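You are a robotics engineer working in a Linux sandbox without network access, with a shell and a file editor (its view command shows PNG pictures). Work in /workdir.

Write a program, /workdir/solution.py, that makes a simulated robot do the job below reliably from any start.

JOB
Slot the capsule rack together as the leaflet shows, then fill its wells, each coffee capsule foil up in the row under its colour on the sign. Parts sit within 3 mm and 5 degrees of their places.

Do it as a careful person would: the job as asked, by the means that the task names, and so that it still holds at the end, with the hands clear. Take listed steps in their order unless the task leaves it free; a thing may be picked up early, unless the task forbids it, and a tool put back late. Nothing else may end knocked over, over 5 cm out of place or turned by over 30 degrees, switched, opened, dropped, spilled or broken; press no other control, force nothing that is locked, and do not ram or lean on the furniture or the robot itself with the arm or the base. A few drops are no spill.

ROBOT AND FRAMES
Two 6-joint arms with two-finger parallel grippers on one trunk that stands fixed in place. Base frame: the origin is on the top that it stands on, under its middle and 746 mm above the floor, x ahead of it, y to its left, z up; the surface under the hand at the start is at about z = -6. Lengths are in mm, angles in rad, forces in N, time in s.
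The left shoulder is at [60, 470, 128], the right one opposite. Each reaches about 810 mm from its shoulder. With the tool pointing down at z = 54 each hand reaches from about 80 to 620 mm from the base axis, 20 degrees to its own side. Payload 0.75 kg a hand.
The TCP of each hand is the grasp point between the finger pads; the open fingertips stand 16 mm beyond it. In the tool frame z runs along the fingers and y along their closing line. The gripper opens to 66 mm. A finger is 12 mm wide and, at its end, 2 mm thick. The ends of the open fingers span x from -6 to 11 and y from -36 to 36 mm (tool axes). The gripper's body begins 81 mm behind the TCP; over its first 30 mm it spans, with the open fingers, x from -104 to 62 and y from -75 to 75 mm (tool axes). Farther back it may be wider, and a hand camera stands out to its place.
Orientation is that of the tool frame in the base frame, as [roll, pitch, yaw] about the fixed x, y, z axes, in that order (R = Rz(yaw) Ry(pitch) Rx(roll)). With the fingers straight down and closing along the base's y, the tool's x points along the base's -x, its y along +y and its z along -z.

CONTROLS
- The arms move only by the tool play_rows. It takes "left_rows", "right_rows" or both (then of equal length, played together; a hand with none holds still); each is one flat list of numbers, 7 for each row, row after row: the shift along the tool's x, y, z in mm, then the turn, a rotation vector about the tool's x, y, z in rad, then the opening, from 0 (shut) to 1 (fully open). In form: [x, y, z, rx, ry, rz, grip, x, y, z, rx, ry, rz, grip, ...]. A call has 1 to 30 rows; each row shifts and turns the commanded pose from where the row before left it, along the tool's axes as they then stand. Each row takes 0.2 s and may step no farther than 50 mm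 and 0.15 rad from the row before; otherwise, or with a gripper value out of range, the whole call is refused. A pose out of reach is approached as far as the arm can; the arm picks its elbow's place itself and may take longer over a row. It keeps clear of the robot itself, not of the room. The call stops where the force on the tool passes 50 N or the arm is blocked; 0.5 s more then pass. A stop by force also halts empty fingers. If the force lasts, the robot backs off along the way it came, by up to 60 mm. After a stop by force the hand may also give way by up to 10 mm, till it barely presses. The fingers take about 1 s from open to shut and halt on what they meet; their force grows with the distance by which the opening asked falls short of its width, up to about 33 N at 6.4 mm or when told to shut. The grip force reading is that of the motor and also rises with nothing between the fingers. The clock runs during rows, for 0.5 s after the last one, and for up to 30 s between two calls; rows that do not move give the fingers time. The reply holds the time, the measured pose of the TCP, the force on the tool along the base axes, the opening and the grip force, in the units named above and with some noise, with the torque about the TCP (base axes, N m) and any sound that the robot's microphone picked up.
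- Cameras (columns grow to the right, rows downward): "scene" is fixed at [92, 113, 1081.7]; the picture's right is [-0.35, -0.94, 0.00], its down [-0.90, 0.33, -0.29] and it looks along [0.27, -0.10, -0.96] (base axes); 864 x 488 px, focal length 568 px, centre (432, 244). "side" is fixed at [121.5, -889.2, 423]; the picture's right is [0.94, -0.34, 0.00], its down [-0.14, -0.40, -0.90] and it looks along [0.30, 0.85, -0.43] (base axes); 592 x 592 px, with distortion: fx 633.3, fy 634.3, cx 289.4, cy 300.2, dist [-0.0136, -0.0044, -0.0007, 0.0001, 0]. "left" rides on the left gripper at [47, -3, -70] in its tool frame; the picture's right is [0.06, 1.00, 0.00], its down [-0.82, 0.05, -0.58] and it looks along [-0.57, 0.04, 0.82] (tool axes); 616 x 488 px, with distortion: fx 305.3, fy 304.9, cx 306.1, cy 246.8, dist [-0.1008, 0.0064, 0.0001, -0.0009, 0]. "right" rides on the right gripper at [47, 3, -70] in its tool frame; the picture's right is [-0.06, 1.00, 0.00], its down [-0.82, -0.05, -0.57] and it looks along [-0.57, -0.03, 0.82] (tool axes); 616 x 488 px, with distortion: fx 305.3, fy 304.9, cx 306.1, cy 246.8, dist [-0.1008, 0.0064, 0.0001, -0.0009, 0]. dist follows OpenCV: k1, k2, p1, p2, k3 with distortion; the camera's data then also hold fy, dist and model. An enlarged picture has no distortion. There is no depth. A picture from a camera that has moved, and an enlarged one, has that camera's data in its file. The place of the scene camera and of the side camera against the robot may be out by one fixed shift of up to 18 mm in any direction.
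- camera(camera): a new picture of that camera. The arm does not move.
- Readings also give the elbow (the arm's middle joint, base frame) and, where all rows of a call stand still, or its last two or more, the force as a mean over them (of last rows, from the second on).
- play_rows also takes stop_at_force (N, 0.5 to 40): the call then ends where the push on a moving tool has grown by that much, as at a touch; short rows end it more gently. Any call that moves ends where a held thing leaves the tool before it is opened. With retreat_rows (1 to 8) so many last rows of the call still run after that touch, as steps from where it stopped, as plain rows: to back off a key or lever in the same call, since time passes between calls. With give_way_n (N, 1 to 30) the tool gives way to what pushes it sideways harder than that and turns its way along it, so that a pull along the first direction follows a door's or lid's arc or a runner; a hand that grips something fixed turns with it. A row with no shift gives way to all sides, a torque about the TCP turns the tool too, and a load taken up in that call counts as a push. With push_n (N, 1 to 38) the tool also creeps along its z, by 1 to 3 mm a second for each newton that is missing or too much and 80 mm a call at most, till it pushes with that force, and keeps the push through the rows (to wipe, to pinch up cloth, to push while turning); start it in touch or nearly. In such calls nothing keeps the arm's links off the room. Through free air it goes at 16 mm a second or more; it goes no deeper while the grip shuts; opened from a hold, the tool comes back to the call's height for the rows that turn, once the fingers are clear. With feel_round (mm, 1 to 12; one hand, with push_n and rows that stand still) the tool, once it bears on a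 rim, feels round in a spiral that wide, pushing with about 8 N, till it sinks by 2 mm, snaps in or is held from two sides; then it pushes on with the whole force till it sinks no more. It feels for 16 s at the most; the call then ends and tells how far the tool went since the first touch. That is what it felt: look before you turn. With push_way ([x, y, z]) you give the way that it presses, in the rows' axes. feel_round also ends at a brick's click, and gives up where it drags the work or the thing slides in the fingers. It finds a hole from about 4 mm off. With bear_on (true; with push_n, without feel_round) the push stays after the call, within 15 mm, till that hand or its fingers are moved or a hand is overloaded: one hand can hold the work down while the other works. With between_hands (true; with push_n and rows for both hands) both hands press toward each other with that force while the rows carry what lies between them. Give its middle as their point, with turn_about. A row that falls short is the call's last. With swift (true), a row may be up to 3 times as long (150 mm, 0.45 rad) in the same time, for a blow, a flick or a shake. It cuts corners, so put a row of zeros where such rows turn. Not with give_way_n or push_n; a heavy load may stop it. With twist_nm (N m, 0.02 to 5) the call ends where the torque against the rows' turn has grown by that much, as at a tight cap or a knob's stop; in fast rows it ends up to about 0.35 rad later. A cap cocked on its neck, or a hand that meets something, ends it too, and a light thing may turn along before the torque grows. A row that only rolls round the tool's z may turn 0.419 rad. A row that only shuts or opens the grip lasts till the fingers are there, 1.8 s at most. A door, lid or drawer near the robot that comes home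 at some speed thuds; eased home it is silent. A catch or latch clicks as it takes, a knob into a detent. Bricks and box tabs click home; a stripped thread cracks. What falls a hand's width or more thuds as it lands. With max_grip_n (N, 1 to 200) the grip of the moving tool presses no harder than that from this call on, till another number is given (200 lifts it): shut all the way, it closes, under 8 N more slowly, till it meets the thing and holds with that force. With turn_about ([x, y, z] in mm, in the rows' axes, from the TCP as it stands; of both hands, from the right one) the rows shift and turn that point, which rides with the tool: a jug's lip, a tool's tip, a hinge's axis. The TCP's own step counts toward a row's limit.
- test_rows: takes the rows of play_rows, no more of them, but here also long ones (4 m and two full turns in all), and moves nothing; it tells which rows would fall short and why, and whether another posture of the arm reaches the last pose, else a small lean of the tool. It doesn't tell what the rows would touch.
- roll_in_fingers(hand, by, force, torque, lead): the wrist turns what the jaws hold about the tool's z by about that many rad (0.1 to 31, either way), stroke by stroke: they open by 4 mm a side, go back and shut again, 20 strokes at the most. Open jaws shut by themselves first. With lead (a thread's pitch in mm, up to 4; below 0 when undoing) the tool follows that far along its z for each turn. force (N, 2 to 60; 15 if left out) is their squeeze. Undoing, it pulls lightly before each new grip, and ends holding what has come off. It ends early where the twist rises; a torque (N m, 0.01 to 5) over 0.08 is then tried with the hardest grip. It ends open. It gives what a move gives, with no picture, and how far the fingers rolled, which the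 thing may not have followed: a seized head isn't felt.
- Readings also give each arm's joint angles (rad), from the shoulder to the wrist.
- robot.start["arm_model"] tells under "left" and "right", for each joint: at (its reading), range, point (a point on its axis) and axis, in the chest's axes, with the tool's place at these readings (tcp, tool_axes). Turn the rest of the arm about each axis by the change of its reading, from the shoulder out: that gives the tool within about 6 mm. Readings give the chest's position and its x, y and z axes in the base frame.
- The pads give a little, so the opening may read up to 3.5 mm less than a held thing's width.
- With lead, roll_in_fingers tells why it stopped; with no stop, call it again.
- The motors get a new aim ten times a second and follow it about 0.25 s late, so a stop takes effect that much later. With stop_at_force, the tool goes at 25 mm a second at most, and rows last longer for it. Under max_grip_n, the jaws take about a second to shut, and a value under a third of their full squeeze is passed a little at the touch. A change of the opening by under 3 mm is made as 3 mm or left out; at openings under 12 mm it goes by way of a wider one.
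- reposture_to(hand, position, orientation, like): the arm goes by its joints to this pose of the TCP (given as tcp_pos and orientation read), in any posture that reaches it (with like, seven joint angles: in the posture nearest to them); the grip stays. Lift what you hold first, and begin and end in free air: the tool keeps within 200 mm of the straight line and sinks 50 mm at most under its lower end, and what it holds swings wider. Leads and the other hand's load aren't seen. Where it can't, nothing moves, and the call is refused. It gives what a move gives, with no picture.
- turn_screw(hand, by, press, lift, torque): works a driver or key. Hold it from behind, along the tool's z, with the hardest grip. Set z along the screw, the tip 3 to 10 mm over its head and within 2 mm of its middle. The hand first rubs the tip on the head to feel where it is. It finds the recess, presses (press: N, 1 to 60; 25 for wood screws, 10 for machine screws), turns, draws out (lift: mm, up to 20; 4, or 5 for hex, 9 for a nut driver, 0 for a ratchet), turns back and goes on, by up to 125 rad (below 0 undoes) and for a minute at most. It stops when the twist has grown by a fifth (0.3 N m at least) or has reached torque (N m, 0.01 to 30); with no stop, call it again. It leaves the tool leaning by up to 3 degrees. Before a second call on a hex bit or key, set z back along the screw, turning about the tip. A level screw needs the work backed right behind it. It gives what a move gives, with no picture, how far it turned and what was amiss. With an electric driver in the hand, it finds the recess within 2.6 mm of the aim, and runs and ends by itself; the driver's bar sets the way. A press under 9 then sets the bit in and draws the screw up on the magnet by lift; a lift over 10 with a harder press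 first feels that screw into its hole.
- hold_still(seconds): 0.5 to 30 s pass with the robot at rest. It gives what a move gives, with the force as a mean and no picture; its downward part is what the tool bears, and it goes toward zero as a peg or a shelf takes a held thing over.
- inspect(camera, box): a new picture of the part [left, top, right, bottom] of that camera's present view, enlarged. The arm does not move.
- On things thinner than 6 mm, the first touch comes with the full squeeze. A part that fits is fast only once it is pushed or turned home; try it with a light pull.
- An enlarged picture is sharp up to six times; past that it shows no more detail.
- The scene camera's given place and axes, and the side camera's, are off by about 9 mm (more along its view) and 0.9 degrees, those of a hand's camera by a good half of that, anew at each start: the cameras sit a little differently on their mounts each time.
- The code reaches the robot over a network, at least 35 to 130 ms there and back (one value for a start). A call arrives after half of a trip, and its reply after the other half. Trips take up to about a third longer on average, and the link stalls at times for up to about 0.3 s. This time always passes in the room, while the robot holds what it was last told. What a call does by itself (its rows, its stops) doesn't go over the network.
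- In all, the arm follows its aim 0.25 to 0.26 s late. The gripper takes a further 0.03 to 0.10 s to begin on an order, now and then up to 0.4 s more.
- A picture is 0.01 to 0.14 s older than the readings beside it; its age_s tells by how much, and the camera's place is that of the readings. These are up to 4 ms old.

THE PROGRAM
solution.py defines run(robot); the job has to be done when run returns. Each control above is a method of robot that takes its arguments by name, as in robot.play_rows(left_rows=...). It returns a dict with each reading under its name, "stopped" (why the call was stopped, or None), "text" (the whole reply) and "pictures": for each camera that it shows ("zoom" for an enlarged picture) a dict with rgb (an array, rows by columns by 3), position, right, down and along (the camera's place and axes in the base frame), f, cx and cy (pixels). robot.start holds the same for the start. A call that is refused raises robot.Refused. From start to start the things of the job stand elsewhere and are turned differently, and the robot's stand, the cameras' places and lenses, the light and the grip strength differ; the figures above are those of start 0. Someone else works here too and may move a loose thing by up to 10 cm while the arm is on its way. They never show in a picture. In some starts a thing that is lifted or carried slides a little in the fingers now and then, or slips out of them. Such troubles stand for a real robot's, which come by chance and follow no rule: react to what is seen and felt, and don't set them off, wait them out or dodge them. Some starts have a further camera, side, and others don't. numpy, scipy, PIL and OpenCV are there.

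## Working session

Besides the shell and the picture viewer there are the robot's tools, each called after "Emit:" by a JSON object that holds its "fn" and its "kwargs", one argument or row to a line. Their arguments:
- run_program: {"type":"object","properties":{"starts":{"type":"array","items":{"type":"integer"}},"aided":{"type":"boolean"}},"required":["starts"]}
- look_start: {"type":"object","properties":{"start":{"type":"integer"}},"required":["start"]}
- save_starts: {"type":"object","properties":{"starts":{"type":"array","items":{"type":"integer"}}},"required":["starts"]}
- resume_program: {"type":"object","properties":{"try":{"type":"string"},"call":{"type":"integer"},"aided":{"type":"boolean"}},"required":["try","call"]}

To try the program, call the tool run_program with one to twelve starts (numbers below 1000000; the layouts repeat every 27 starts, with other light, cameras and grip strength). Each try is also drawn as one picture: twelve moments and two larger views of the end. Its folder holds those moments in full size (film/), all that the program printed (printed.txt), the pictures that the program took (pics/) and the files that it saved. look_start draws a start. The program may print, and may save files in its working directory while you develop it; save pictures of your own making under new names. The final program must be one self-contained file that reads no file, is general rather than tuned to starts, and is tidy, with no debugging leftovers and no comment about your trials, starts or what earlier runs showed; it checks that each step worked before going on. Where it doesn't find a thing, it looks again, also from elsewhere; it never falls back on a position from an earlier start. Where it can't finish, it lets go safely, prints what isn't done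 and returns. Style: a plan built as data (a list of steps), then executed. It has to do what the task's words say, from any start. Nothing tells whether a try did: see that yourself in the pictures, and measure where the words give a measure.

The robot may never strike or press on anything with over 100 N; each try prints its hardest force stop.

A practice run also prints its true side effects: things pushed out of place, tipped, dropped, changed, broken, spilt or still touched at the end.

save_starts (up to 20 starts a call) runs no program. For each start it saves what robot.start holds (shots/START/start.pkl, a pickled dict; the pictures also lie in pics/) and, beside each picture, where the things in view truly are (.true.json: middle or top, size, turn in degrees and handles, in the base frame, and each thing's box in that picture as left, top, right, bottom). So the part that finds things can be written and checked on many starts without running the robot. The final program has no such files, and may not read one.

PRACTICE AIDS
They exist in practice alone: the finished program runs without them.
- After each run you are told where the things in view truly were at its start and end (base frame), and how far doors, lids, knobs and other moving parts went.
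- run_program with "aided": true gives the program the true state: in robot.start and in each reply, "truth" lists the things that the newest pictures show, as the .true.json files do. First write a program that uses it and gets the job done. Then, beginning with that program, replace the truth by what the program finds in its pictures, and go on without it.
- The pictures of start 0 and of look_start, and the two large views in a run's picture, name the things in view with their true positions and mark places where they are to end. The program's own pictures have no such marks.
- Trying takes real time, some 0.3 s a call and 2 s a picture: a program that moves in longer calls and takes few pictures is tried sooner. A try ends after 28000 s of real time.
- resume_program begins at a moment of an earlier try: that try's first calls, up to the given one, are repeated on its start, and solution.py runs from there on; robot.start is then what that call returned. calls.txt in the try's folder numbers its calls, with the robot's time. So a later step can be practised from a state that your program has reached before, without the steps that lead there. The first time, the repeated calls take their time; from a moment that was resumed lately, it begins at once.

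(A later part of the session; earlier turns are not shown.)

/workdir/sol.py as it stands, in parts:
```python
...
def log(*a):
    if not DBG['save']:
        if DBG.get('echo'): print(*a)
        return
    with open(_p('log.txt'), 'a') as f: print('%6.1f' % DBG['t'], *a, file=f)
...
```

Emit:
{"fn": "run_program", "kwargs": {
  "starts": [1,2,3,5,9,107]
}}

```text
start 1: the program ran to its end; ended at 397 s after 233 calls; force stops 0; side effects: rack cheek0 is still touched; picture: runs/018_start1/film.png
truly, at the start (base frame, mm): slate foot middle [377.0, 61.0, 11.0], turned -17.0 degrees; stepped side middle [547.0, 356.0, 92.0], turned -90.0 degrees; stepped side middle [501.0, 356.0, 92.0], turned -90.0 degrees; cross rail middle [415.0, 356.0, 27.0], turned -90.0 degrees; flavour sign middle [457.0, 356.0, 43.0], turned -90.0 degrees; capsule shelf middle [341.0, 356.0, 12.0], turned -89.0 degrees; coffee capsule middle [408.0, -149.0, 16.0], turned -90.0 degrees; coffee capsule middle [408.0, -297.0, 16.0], turned 4.0 degrees; coffee capsule middle [408.0, -223.0, 16.0], turned -43.0 degrees; capsule shelf middle [172.0, 316.0, 10.0], turned 178.0 degrees; coffee capsule middle [476.0, -223.0, 16.0], turned 145.0 degrees; coffee capsule middle [544.0, -149.0, 16.0], turned -74.0 degrees; coffee capsule middle [476.0, -149.0, 16.0], turned 98.0 degrees; capsule shelf middle [336.0, -259.0, 12.0], turned -91.0 degrees; coffee capsule middle [475.0, -371.0, 16.0], turned -121.0 degrees; coffee capsule middle [407.0, -371.0, 16.0], turned 51.0 degrees
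truly, at the end (base frame, mm): slate foot middle [377.0, 61.0, 11.0], turned -17.0 degrees; stepped side middle [108.0, 45.0, 12.0], turned 131.0 degrees; stepped side middle [286.0, 89.0, 88.0], turned 73.0 degrees; cross rail middle [416.0, 356.0, 27.0], turned -90.0 degrees; flavour sign middle [458.0, 356.0, 43.0], turned -90.0 degrees; capsule shelf middle [341.0, 356.0, 12.0], turned -89.0 degrees; coffee capsule middle [408.0, -149.0, 16.0], turned -90.0 degrees; coffee capsule middle [408.0, -297.0, 16.0], turned 4.0 degrees; coffee capsule middle [408.0, -223.0, 16.0], turned -43.0 degrees; capsule shelf middle [172.0, 316.0, 10.0], turned 178.0 degrees; coffee capsule middle [476.0, -223.0, 16.0], turned 145.0 degrees; coffee capsule middle [544.0, -149.0, 16.0], turned -74.0 degrees; coffee capsule middle [476.0, -149.0, 16.0], turned 98.0 degrees; capsule shelf middle [336.0, -259.0, 12.0], turned -91.0 degrees; coffee capsule middle [475.0, -371.0, 16.0], turned -121.0 degrees; coffee capsule middle [407.0, -371.0, 16.0], turned 51.0 degrees
right side: dropped on purpose
right side: the side 2 isn't seen in the fingers
right side: the side 2 isn't where it should be
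right side: there is no clear way for the left arm
right side: the side 2 isn't where it was
right side: no way was found to bring the side 2 to its place
right side: no way was found to bring the side 2 to its place
Not done: right side, rail, sign, top shelf, second shelf, third shelf, bottom shelf, reading the sign, capsule 1 of the top shelf, capsule 2 of the top shelf, capsule 3 of the top shelf, capsule 1 of the second shelf, capsule 2 of the second shelf, capsule 3 of the second shelf, capsule 1 of the third shelf, capsule 2 of the third shelf, capsule 3 of the third shelf, capsule 1 of the bottom shelf, capsule 2 of the bottom shelf, capsule 3 of the bottom shelf, last look

start 2: the program ran to its end; ended at 400 s after 215 calls; force stops 0; side effects: none; picture: runs/018_start2/film.png
truly, at the start (base frame, mm): slate foot middle [431.0, 45.0, 7.0], turned -90.0 degrees; stepped side middle [570.0, 344.0, 88.0], turned -91.0 degrees; stepped side middle [524.0, 345.0, 88.0], turned -91.0 degrees; cross rail middle [438.0, 346.0, 23.0], turned -91.0 degrees; flavour sign middle [480.0, 345.0, 39.0], turned -91.0 degrees; capsule shelf middle [259.0, 410.0, 8.0], turned 32.0 degrees; coffee capsule middle [422.0, -159.0, 12.0], turned -91.0 degrees; coffee capsule middle [419.0, -307.0, 12.0], turned 3.0 degrees; coffee capsule middle [420.0, -233.0, 12.0], turned -44.0 degrees; capsule shelf middle [200.0, 248.0, 6.0], turned 13.0 degrees; coffee capsule middle [488.0, -234.0, 12.0], turned 144.0 degrees; coffee capsule middle [558.0, -161.0, 12.0], turned -75.0 degrees; coffee capsule middle [490.0, -160.0, 12.0], turned 97.0 degrees; capsule shelf middle [348.0, -267.0, 8.0], turned -92.0 degrees; coffee capsule middle [486.0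, -382.0, 12.0], turned -122.0 degrees; coffee capsule middle [418.0, -381.0, 12.0], turned 50.0 degrees
truly, at the end (base frame, mm): slate foot middle [431.0, 45.0, 7.0], turned -90.0 degrees; stepped side middle [570.0, 344.0, 88.0], turned -91.0 degrees; stepped side middle [412.0, 144.0, 94.0], turned 5.0 degrees; cross rail middle [438.0, 346.0, 23.0], turned -91.0 degrees; flavour sign middle [480.0, 345.0, 39.0], turned -91.0 degrees; capsule shelf middle [259.0, 410.0, 8.0], turned 32.0 degrees; coffee capsule middle [422.0, -159.0, 12.0], turned -91.0 degrees; coffee capsule middle [419.0, -307.0, 12.0], turned 3.0 degrees; coffee capsule middle [420.0, -233.0, 12.0], turned -44.0 degrees; capsule shelf middle [200.0, 248.0, 6.0], turned 13.0 degrees; coffee capsule middle [488.0, -234.0, 12.0], turned 144.0 degrees; coffee capsule middle [558.0, -161.0, 12.0], turned -75.0 degrees; coffee capsule middle [490.0, -160.0, 12.0], turned 97.0 degrees; capsule shelf middle [348.0, -267.0, 8.0], turned -92.0 degrees; coffee capsule middle [486.0, -382.0, 12.0], turned -122.0 degrees; coffee capsule middle [418.0, -381.0, 12.0], turned 50.0 degrees
left side: dropped on purpose
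left side: no way was found to bring the side 1 to its place
left side: the side 1 isn't where it was
left side: the side 1 isn't where it was
left side: no way was found to bring the side 1 to its place
left side: no way was found to bring the side 1 to its place
left side: no way was found to bring the side 1 to its place
Not done: left side, right side, rail, sign, top shelf, second shelf, third shelf, bottom shelf, reading the sign, capsule 1 of the top shelf, capsule 2 of the top shelf, capsule 3 of the top shelf, capsule 1 of the second shelf, capsule 2 of the second shelf, capsule 3 of the second shelf, capsule 1 of the third shelf, capsule 2 of the third shelf, capsule 3 of the third shelf, capsule 1 of the bottom shelf, capsule 2 of the bottom shelf, capsule 3 of the bottom shelf, last look

start 3: the program ran to its end; ended at 381 s after 257 calls; force stops 0; side effects: none; picture: runs/018_start3/film.png
truly, at the start (base frame, mm): slate foot middle [332.0, 24.0, 7.0], turned -90.0 degrees; stepped side middle [503.0, 333.0, 88.0], turned -90.0 degrees; stepped side middle [457.0, 333.0, 88.0], turned -90.0 degrees; cross rail middle [371.0, 334.0, 23.0], turned -90.0 degrees; flavour sign middle [413.0, 333.0, 39.0], turned -90.0 degrees; capsule shelf middle [297.0, 334.0, 8.0], turned -89.0 degrees; coffee capsule middle [363.0, -171.0, 12.0], turned -90.0 degrees; coffee capsule middle [363.0, -319.0, 12.0], turned 4.0 degrees; coffee capsule middle [363.0, -245.0, 12.0], turned -43.0 degrees; capsule shelf middle [92.0, 235.0, 4.0], turned -55.0 degrees; coffee capsule middle [431.0, -246.0, 12.0], turned 145.0 degrees; coffee capsule middle [499.0, -172.0, 12.0], turned -74.0 degrees; coffee capsule middle [431.0, -172.0, 12.0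], turned 98.0 degrees; capsule shelf middle [291.0, -281.0, 8.0], turned -91.0 degrees; coffee capsule middle [431.0, -394.0, 12.0], turned -121.0 degrees; coffee capsule middle [312.0, -451.0, 8.0], turned 109.0 degrees
truly, at the end (base frame, mm): slate foot middle [332.0, 24.0, 7.0], turned -90.0 degrees; stepped side middle [331.0, -71.0, 84.0], turned 0.0 degrees; stepped side middle [331.0, 118.0, 84.0], turned 0.0 degrees; cross rail middle [370.0, 334.0, 23.0], turned -90.0 degrees; flavour sign middle [412.0, 334.0, 39.0], turned -90.0 degrees; capsule shelf middle [297.0, 334.0, 8.0], turned -89.0 degrees; coffee capsule middle [363.0, -171.0, 12.0], turned -90.0 degrees; coffee capsule middle [363.0, -319.0, 12.0], turned 4.0 degrees; coffee capsule middle [363.0, -245.0, 12.0], turned -43.0 degrees; capsule shelf middle [92.0, 235.0, 4.0], turned -55.0 degrees; coffee capsule middle [431.0, -246.0, 12.0], turned 145.0 degrees; coffee capsule middle [499.0, -172.0, 12.0], turned -74.0 degrees; coffee capsule middle [431.0, -172.0, 12.0], turned 98.0 degrees; capsule shelf middle [291.0, -281.0, 8.0], turned -91.0 degrees; coffee capsule middle [431.0, -394.0, 12.0], turned -121.0 degrees; coffee capsule middle [312.0, -451.0, 8.0], turned 108.0 degrees
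right side: dropped on purpose
right side: no way was found to bring the side 2 to its place
right side: no way was found to bring the side 2 to its place
right side: no way was found to bring the side 2 to its place
right side: no way was found to bring the side 2 to its place
right side: no way was found to bring the side 2 to its place
right side: no way was found to bring the side 2 to its place
Not done: right side, rail, sign, top shelf, second shelf, third shelf, bottom shelf, reading the sign, capsule 1 of the top shelf, capsule 2 of the top shelf, capsule 3 of the top shelf, capsule 1 of the second shelf, capsule 2 of the second shelf, capsule 3 of the second shelf, capsule 1 of the third shelf, capsule 2 of the third shelf, capsule 3 of the third shelf, capsule 1 of the bottom shelf, capsule 2 of the bottom shelf, capsule 3 of the bottom shelf, last look

start 5: the program ran to its end; ended at 202 s after 143 calls; force stops 0; side effects: none; picture: runs/018_start5/film.png
truly, at the start (base frame, mm): slate foot middle [337.0, -15.0, 11.0], turned -77.0 degrees; stepped side middle [524.0, 325.0, 92.0], turned -85.0 degrees; stepped side middle [478.0, 321.0, 92.0], turned -85.0 degrees; cross rail middle [393.0, 314.0, 27.0], turned -85.0 degrees; flavour sign middle [435.0, 317.0, 43.0], turned -85.0 degrees; capsule shelf middle [316.0, 368.0, 12.0], turned 99.0 degrees; coffee capsule middle [425.0, -190.0, 16.0], turned -85.0 degrees; coffee capsule middle [437.0, -337.0, 16.0], turned 9.0 degrees; coffee capsule middle [431.0, -264.0, 16.0], turned -38.0 degrees; capsule shelf middle [237.0, 297.0, 12.0], turned -87.0 degrees; coffee capsule middle [499.0, -258.0, 16.0], turned 150.0 degrees; coffee capsule middle [561.0, -140.0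, 16.0], turned 50.0 degrees; coffee capsule middle [493.0, -185.0, 16.0], turned 103.0 degrees; capsule shelf middle [362.0, -305.0, 12.0], turned -86.0 degrees; coffee capsule middle [511.0, -406.0, 16.0], turned -116.0 degrees; coffee capsule middle [443.0, -411.0, 16.0], turned 56.0 degrees
truly, at the end (base frame, mm): slate foot middle [337.0, -15.0, 11.0], turned -77.0 degrees; stepped side middle [525.0, 325.0, 92.0], turned -85.0 degrees; stepped side middle [316.0, 78.0, 88.0], turned 13.0 degrees; cross rail middle [393.0, 314.0, 27.0], turned -85.0 degrees; flavour sign middle [435.0, 317.0, 43.0], turned -85.0 degrees; capsule shelf middle [316.0, 368.0, 12.0], turned 99.0 degrees; coffee capsule middle [425.0, -190.0, 16.0], turned -85.0 degrees; coffee capsule middle [437.0, -337.0, 16.0], turned 9.0 degrees; coffee capsule middle [431.0, -264.0, 16.0], turned -38.0 degrees; capsule shelf middle [237.0, 297.0, 12.0], turned -87.0 degrees; coffee capsule middle [499.0, -258.0, 16.0], turned 150.0 degrees; coffee capsule middle [561.0, -140.0, 16.0], turned 50.0 degrees; coffee capsule middle [493.0, -185.0, 16.0], turned 103.0 degrees; capsule shelf middle [362.0, -305.0, 12.0], turned -86.0 degrees; coffee capsule middle [511.0, -406.0, 16.0], turned -116.0 degrees; coffee capsule middle [443.0, -411.0, 16.0], turned 56.0 degrees
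left side: dropped on purpose
left side: no way was found to bring the side 1 to its place
left side: no way was found to bring the side 1 to its place
left side: no way was found to bring the side 1 to its place
left side: no way was found to bring the side 1 to its place
left side: no way was found to bring the side 1 to its place
left side: no way was found to bring the side 1 to its place
Not done: left side, right side, rail, sign, top shelf, second shelf, third shelf, bottom shelf, reading the sign, capsule 1 of the top shelf, capsule 2 of the top shelf, capsule 3 of the top shelf, capsule 1 of the second shelf, capsule 2 of the second shelf, capsule 3 of the second shelf, capsule 1 of the third shelf, capsule 2 of the third shelf, capsule 3 of the third shelf, capsule 1 of the bottom shelf, capsule 2 of the bottom shelf, capsule 3 of the bottom shelf, last look

start 9: the program ran to its end; ended at 261 s after 169 calls; force stops 0; side effects: none; picture: runs/018_start9/film.png
truly, at the start (base frame, mm): slate foot middle [465.0, 84.0, 6.0], turned -177.0 degrees; stepped side middle [540.0, 409.0, 87.0], turned -87.0 degrees; stepped side middle [494.0, 407.0, 87.0], turned -87.0 degrees; cross rail middle [408.0, 401.0, 22.0], turned -87.0 degrees; flavour sign middle [450.0, 404.0, 38.0], turned -87.0 degrees; capsule shelf middle [335.0, 397.0, 7.0], turned -85.0 degrees; coffee capsule middle [432.0, -103.0, 11.0], turned -87.0 degrees; coffee capsule middle [441.0, -251.0, 11.0], turned 7.0 degrees; coffee capsule middle [300.0, -37.0, 11.0], turned -148.0 degrees; capsule shelf middle [233.0, 422.0, 7.0], turned -105.0 degrees; coffee capsule middle [470.0, -181.0, 11.0], turned -80.0 degrees; coffee capsule middle [568.0, -95.0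, 11.0], turned -71.0 degrees; coffee capsule middle [500.0, -99.0, 11.0], turned 101.0 degrees; capsule shelf middle [367.0, -217.0, 7.0], turned -88.0 degrees; coffee capsule middle [368.0, -383.0, 8.0], turned 143.0 degrees; coffee capsule middle [446.0, -325.0, 11.0], turned 54.0 degrees
truly, at the end (base frame, mm): slate foot middle [465.0, 84.0, 6.0], turned -177.0 degrees; stepped side middle [550.0, 241.0, 67.0], turned -92.0 degrees; stepped side middle [567.0, 89.0, 83.0], turned -87.0 degrees; cross rail middle [408.0, 401.0, 22.0], turned -87.0 degrees; flavour sign middle [450.0, 404.0, 38.0], turned -87.0 degrees; capsule shelf middle [335.0, 397.0, 7.0], turned -85.0 degrees; coffee capsule middle [432.0, -103.0, 11.0], turned -87.0 degrees; coffee capsule middle [441.0, -251.0, 11.0], turned 7.0 degrees; coffee capsule middle [300.0, -37.0, 11.0], turned -148.0 degrees; capsule shelf middle [233.0, 422.0, 7.0], turned -105.0 degrees; coffee capsule middle [470.0, -181.0, 11.0], turned -80.0 degrees; coffee capsule middle [568.0, -95.0, 11.0], turned -71.0 degrees; coffee capsule middle [500.0, -99.0, 11.0], turned 101.0 degrees; capsule shelf middle [367.0, -217.0, 7.0], turned -88.0 degrees; coffee capsule middle [368.0, -383.0, 8.0], turned 143.0 degrees; coffee capsule middle [446.0, -325.0, 11.0], turned 54.0 degrees
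right side: dropped on purpose
left side: no way was found to bring the side 1 to its place
left side: no way was found to bring the side 1 to its place
left side: no way was found to bring the side 1 to its place
left side: no way was found to bring the side 1 to its place
left side: no way was found to bring the side 1 to its place
left side: no way was found to bring the side 1 to its place
left side: no way was found to bring the side 1 to its place
Not done: left side, right side, rail, sign, top shelf, second shelf, third shelf, bottom shelf, reading the sign, capsule 1 of the top shelf, capsule 2 of the top shelf, capsule 3 of the top shelf, capsule 1 of the second shelf, capsule 2 of the second shelf, capsule 3 of the second shelf, capsule 1 of the third shelf, capsule 2 of the third shelf, capsule 3 of the third shelf, capsule 1 of the bottom shelf, capsule 2 of the bottom shelf, capsule 3 of the bottom shelf, last look

start 107: the program ran to its end; ended at 199 s after 142 calls; force stops 0; side effects: none; picture: runs/018_start107/film.png
truly, at the start (base frame, mm): slate foot middle [376.0, 44.0, 12.0], turned -2.0 degrees; stepped side middle [537.0, 314.0, 93.0], turned -90.0 degrees; stepped side middle [491.0, 314.0, 93.0], turned -90.0 degrees; cross rail middle [405.0, 315.0, 28.0], turned -90.0 degrees; flavour sign middle [447.0, 315.0, 44.0], turned -90.0 degrees; capsule shelf middle [331.0, 315.0, 13.0], turned -89.0 degrees; coffee capsule middle [395.0, -190.0, 17.0], turned -90.0 degrees; coffee capsule middle [395.0, -338.0, 17.0], turned 4.0 degrees; coffee capsule middle [395.0, -264.0, 17.0], turned -43.0 degrees; capsule shelf middle [197.0, 237.0, 11.0], turned -90.0 degrees; coffee capsule middle [536.0, -258.0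, 17.0], turned -72.0 degrees; coffee capsule middle [540.0, -146.0, 17.0], turned 79.0 degrees; coffee capsule middle [463.0, -190.0, 17.0], turned 98.0 degrees; capsule shelf middle [323.0, -300.0, 13.0], turned -91.0 degrees; coffee capsule middle [462.0, -412.0, 17.0], turned -121.0 degrees; coffee capsule middle [394.0, -412.0, 17.0], turned 51.0 degrees
truly, at the end (base frame, mm): slate foot middle [376.0, 44.0, 12.0], turned -2.0 degrees; stepped side middle [537.0, 314.0, 93.0], turned -90.0 degrees; stepped side middle [206.0, 50.0, 27.0], turned 87.0 degrees; cross rail middle [405.0, 315.0, 28.0], turned -90.0 degrees; flavour sign middle [447.0, 315.0, 44.0], turned -90.0 degrees; capsule shelf middle [331.0, 315.0, 13.0], turned -89.0 degrees; coffee capsule middle [395.0, -190.0, 17.0], turned -90.0 degrees; coffee capsule middle [395.0, -338.0, 17.0], turned 4.0 degrees; coffee capsule middle [395.0, -264.0, 17.0], turned -43.0 degrees; capsule shelf middle [200.0, 237.0, 13.0], turned -90.0 degrees; coffee capsule middle [536.0, -258.0, 17.0], turned -72.0 degrees; coffee capsule middle [540.0, -146.0, 17.0], turned 79.0 degrees; coffee capsule middle [463.0, -190.0, 17.0], turned 98.0 degrees; capsule shelf middle [323.0, -300.0, 13.0], turned -91.0 degrees; coffee capsule middle [462.0, -412.0, 17.0], turned -121.0 degrees; coffee capsule middle [394.0, -412.0, 17.0], turned 51.0 degrees
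left side: dropped on purpose
left side: no way was found to bring the side 1 to its place
left side: no way was found to bring the side 1 to its place
left side: no way was found to bring the side 1 to its place
left side: no way was found to bring the side 1 to its place
left side: no way was found to bring the side 1 to its place
left side: no way was found to bring the side 1 to its place
Not done: left side, right side, rail, sign, top shelf, second shelf, third shelf, bottom shelf, reading the sign, capsule 1 of the top shelf, capsule 2 of the top shelf, capsule 3 of the top shelf, capsule 1 of the second shelf, capsule 2 of the second shelf, capsule 3 of the second shelf, capsule 1 of the third shelf, capsule 2 of the third shelf, capsule 3 of the third shelf, capsule 1 of the bottom shelf, capsule 2 of the bottom shelf, capsule 3 of the bottom shelf, last look
```

```bash
cd /workdir; cat > rec <<'E'
#!/bin/bash
# rec runglob nlines : recovery-related log lines after the first CHAOS/TROUBLE
for f in /workdir/runs/$1/log.txt; do echo "== $(basename $(dirname $f))"; awk -v t=${3:-0} '/CHAOS|TROUBLE/{on=1} on && $1>=t' $f | grep "CHAOS\|TROUBLE\|found\| no \|PICK\|PUT\|HANDOVER\|INSERT\|AMISS\|=====" | grep -v "on purpose" | sed 's/PICK \([a-z]*\).*/PICK \1/; s/===== \([0-9_r]*\).*calls/= \1/; s/  */ /g; s/\[ /[/g; s/ \]/]/g; s/capsule/c/g' | cut -c1-90 | head -$2; done
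E
chmod +x rec; ./rec '018*' 7; ./rec 018_start1 24 | tail -17
```

```text
== 018_start1
 204.9 CHAOS [114.3 92. 158.5]
 204.9 = 5_1r 128
 217.7 found side 2 at [209.3 87.7 5.2] [-0. 1. 0.] 0.76 66
 217.7 found side 2 at [209. 87.9 5.1] [0. 1. 0.] 0.77 71
 226.7 found side 2 at [212.5 98.3 20.5] [-0. 1. 0.] 0.83 72
 231.7 = 5_1 143
 231.7 PICK left
== 018_start107
 139.0 CHAOS [280.4 69.1 136.4]
 139.0 = 4_1r 78
 152.0 found side 1 at [80.4 -471.3 1.3] [-0. 1. 0.] 0.71 43
 152.0 found side 1 at [46.4 -488.7 1.3] [-0. -1. 0.] 0.98 48
 152.0 = 4_1 90
 152.0 TROUBLE no way was found to bring the side 1 to its place
 152.0 = 4_2r 90
== 018_start2
 174.9 CHAOS [434. 143.6 170.8]
 174.9 = 4_1r 86
 189.8 no side 1 at [587.2 -292.5 92.6] [0. 0. 1.] 0.39 47
 189.8 no side 1 at [586.7 -278.8 92.6] [0. 0. 1.] 0.39 48
 189.8 no side 1 at [587. -313.1 92.6] [0. 0. 1.] 0.43 49
 189.8 no side 1 at [286.4 486.3 11.5] [-0. 1. 0.] 0.36 50
 189.8 no side 1 at [588.1 -291.3 92.6] [0. 0. 1.] 0.37 55
== 018_start3
 208.9 CHAOS [346.9 -69.8 126.2]
 208.9 = 5_1r 126
 223.8 no side 2 at [539.9 -108.1 76.4] [0. 0. 1.] 0.42 65
 223.8 found side 2 at [519.1 -236.3 91.6] [0. 0. 1.] 0.66 66
 223.8 no side 2 at [541.4 -78.5 76.5] [0. 0. 1.] 0.45 71
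 223.8 no side 2 at [553.2 -46. 76.5] [0. 0. 1.] 0.40 72
 223.8 no side 2 at [535.9 -206.5 76.5] [0. 0. 1.] 0.42 73
== 018_start5
 137.7 CHAOS [338.3 78.4 116.8]
 137.7 = 4_1r 78
 153.4 found side 1 at [57.5 -496.8 1.4] [0. -1. 0.] 0.75 43
 153.4 found side 1 at [49.3 -445.4 1.5] [-0. 1. 0.] 0.61 48
 153.4 = 4_1 91
 153.4 TROUBLE no way was found to bring the side 1 to its place
 153.4 = 4_2r 91
== 018_start9
 201.7 CHAOS [490.1 211.7 174.6]
 201.7 = 5_1r 124
 214.7 found side 2 at [557.2 243.2 54.6] [-0. -1. 0.] 0.80 65
 214.7 AMISS left side False [0.5 7. 0.2 -71.8 0.9 12.4]
 214.7 no side 2 at [559.7 248. 55.1] [-0. -1. 0.] 0.45 70
 214.7 found side 2 at [93.5 478.7 -2.9] [-0. 1. 0.] 0.77 71
 214.7 = 4_0 137
 253.2 TROUBLE the side 2 isn't seen in the fingers
 253.2 = 5_2r 158
 259.1 = 5_2 164
 259.1 INSERT left side 2
 269.7 TROUBLE the side 2 isn't where it should be
 269.7 = 5_3r 171
 281.9 TROUBLE there is no clear way for the left arm
 281.9 = 5_4r 174
 297.7 = 5_4 182
 297.7 PUT left side 2 [123.9 17.9 74.3]
 315.9 PICK right
 328.1 TROUBLE the side 2 isn't where it was
 328.1 = 5_5r 198
 337.4 found side 2 at [98.2 45.8 0.4] [-0. 1. 0.] 0.69 96
 337.4 found side 2 at [98.2 45.8 0.4] [0. 1. 0.] 0.69 101
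 347.5 no side 2 at [114.6 69.5 80.2] [-0.3 -0.8 -0.5] 0.36 102
 357.1 found side 2 at [103. 39.3 0.5] [-0. 1. 0.] 0.65 104
```

```bash
cd /workdir && ./lg 018_start1 226 330 all | grep -v "present\|steer\|foot\|holder\|rail\|sign\|side 1\|=====" | cut -c1-100 | head -50; ./sh 018_start1 72 77 78 82 90 92
```

```text
 226.7 found side 2 at [212.5 98.3 20.5] [-0. 1. 0.] 0.83 72
 226.7 #72 left side 2 0.84/279 [-8.2 -10.3 -7.3 -4.9 -7. 5.7] 4
 231.7 #73 scene side 2 0.75/314 [-0.3 -0.8 0.2 -1.5 2.8 -2.6] 2
 231.7 PICK left side 2 [104. 14.1 61.5 -1336.6 -1336.6 -1121.5] at [210.7 87.3 9.5]
 237.7 #76 left side 2 0.84/199 [0.3 -0.1 -0.1 11.5 3.9 -6.] 1
 238.8 #77 left side 2 0.81/214 [-0.1 -0.1 -0.1 1.1 -1.4 -0.4] 0
 243.7 grip 0 -> 19.8 32.9 None
 253.2 #78 left side 2 0.31/364 REJECT
 253.2 #78 left side 2 0.38/230 REJECT
 253.2 TROUBLE the side 2 isn't seen in the fingers
 259.1 INSERT left side 2
 269.7 #82 right side 2 0.39/211 REJECT
 269.7 #83 left side 2 0.40/145 REJECT
 269.7 in hand [-9.2 -0.4 14.8 -10.7 1534.6 -0.6] 19.8
 269.7 #84 scene side 2 0.09/136 REJECT
 269.7 #85 right side 2 0.62/74 [3.1 -88.5 7.9 -1169.3 -47.5 184.4] 21
 269.7 #86 left side 2 0.20/69 REJECT
 269.7 off [4.1 -92.7 40.8 -1184.6 -47.5 186.9]
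 269.7 TROUBLE the side 2 isn't where it should be
 281.9 TROUBLE there is no clear way for the left arm
 286.2 tight route 0.7
 297.7 PUT left side 2 [123.9 17.9 74.3]
 303.8 #90 left side 2 0.17/148 REJECT
 303.8 #90 left side 2 0.40/90 REJECT
 303.8 in hand [-22.8 5.7 57.5 220.8 2697.2 87.3] 22.1
 309.6 grip 30 -> 30.1 0.0 None
 315.9 #91 left side 2 0.19/171 REJECT
 315.9 PICK right side 2 [18.3 0. -8.8 -813.1 0. 3034.5] at [127.5 19.3 72.3]
 328.1 #94 right side 2 0.22/94 REJECT
 328.1 TROUBLE the side 2 isn't where it was
```

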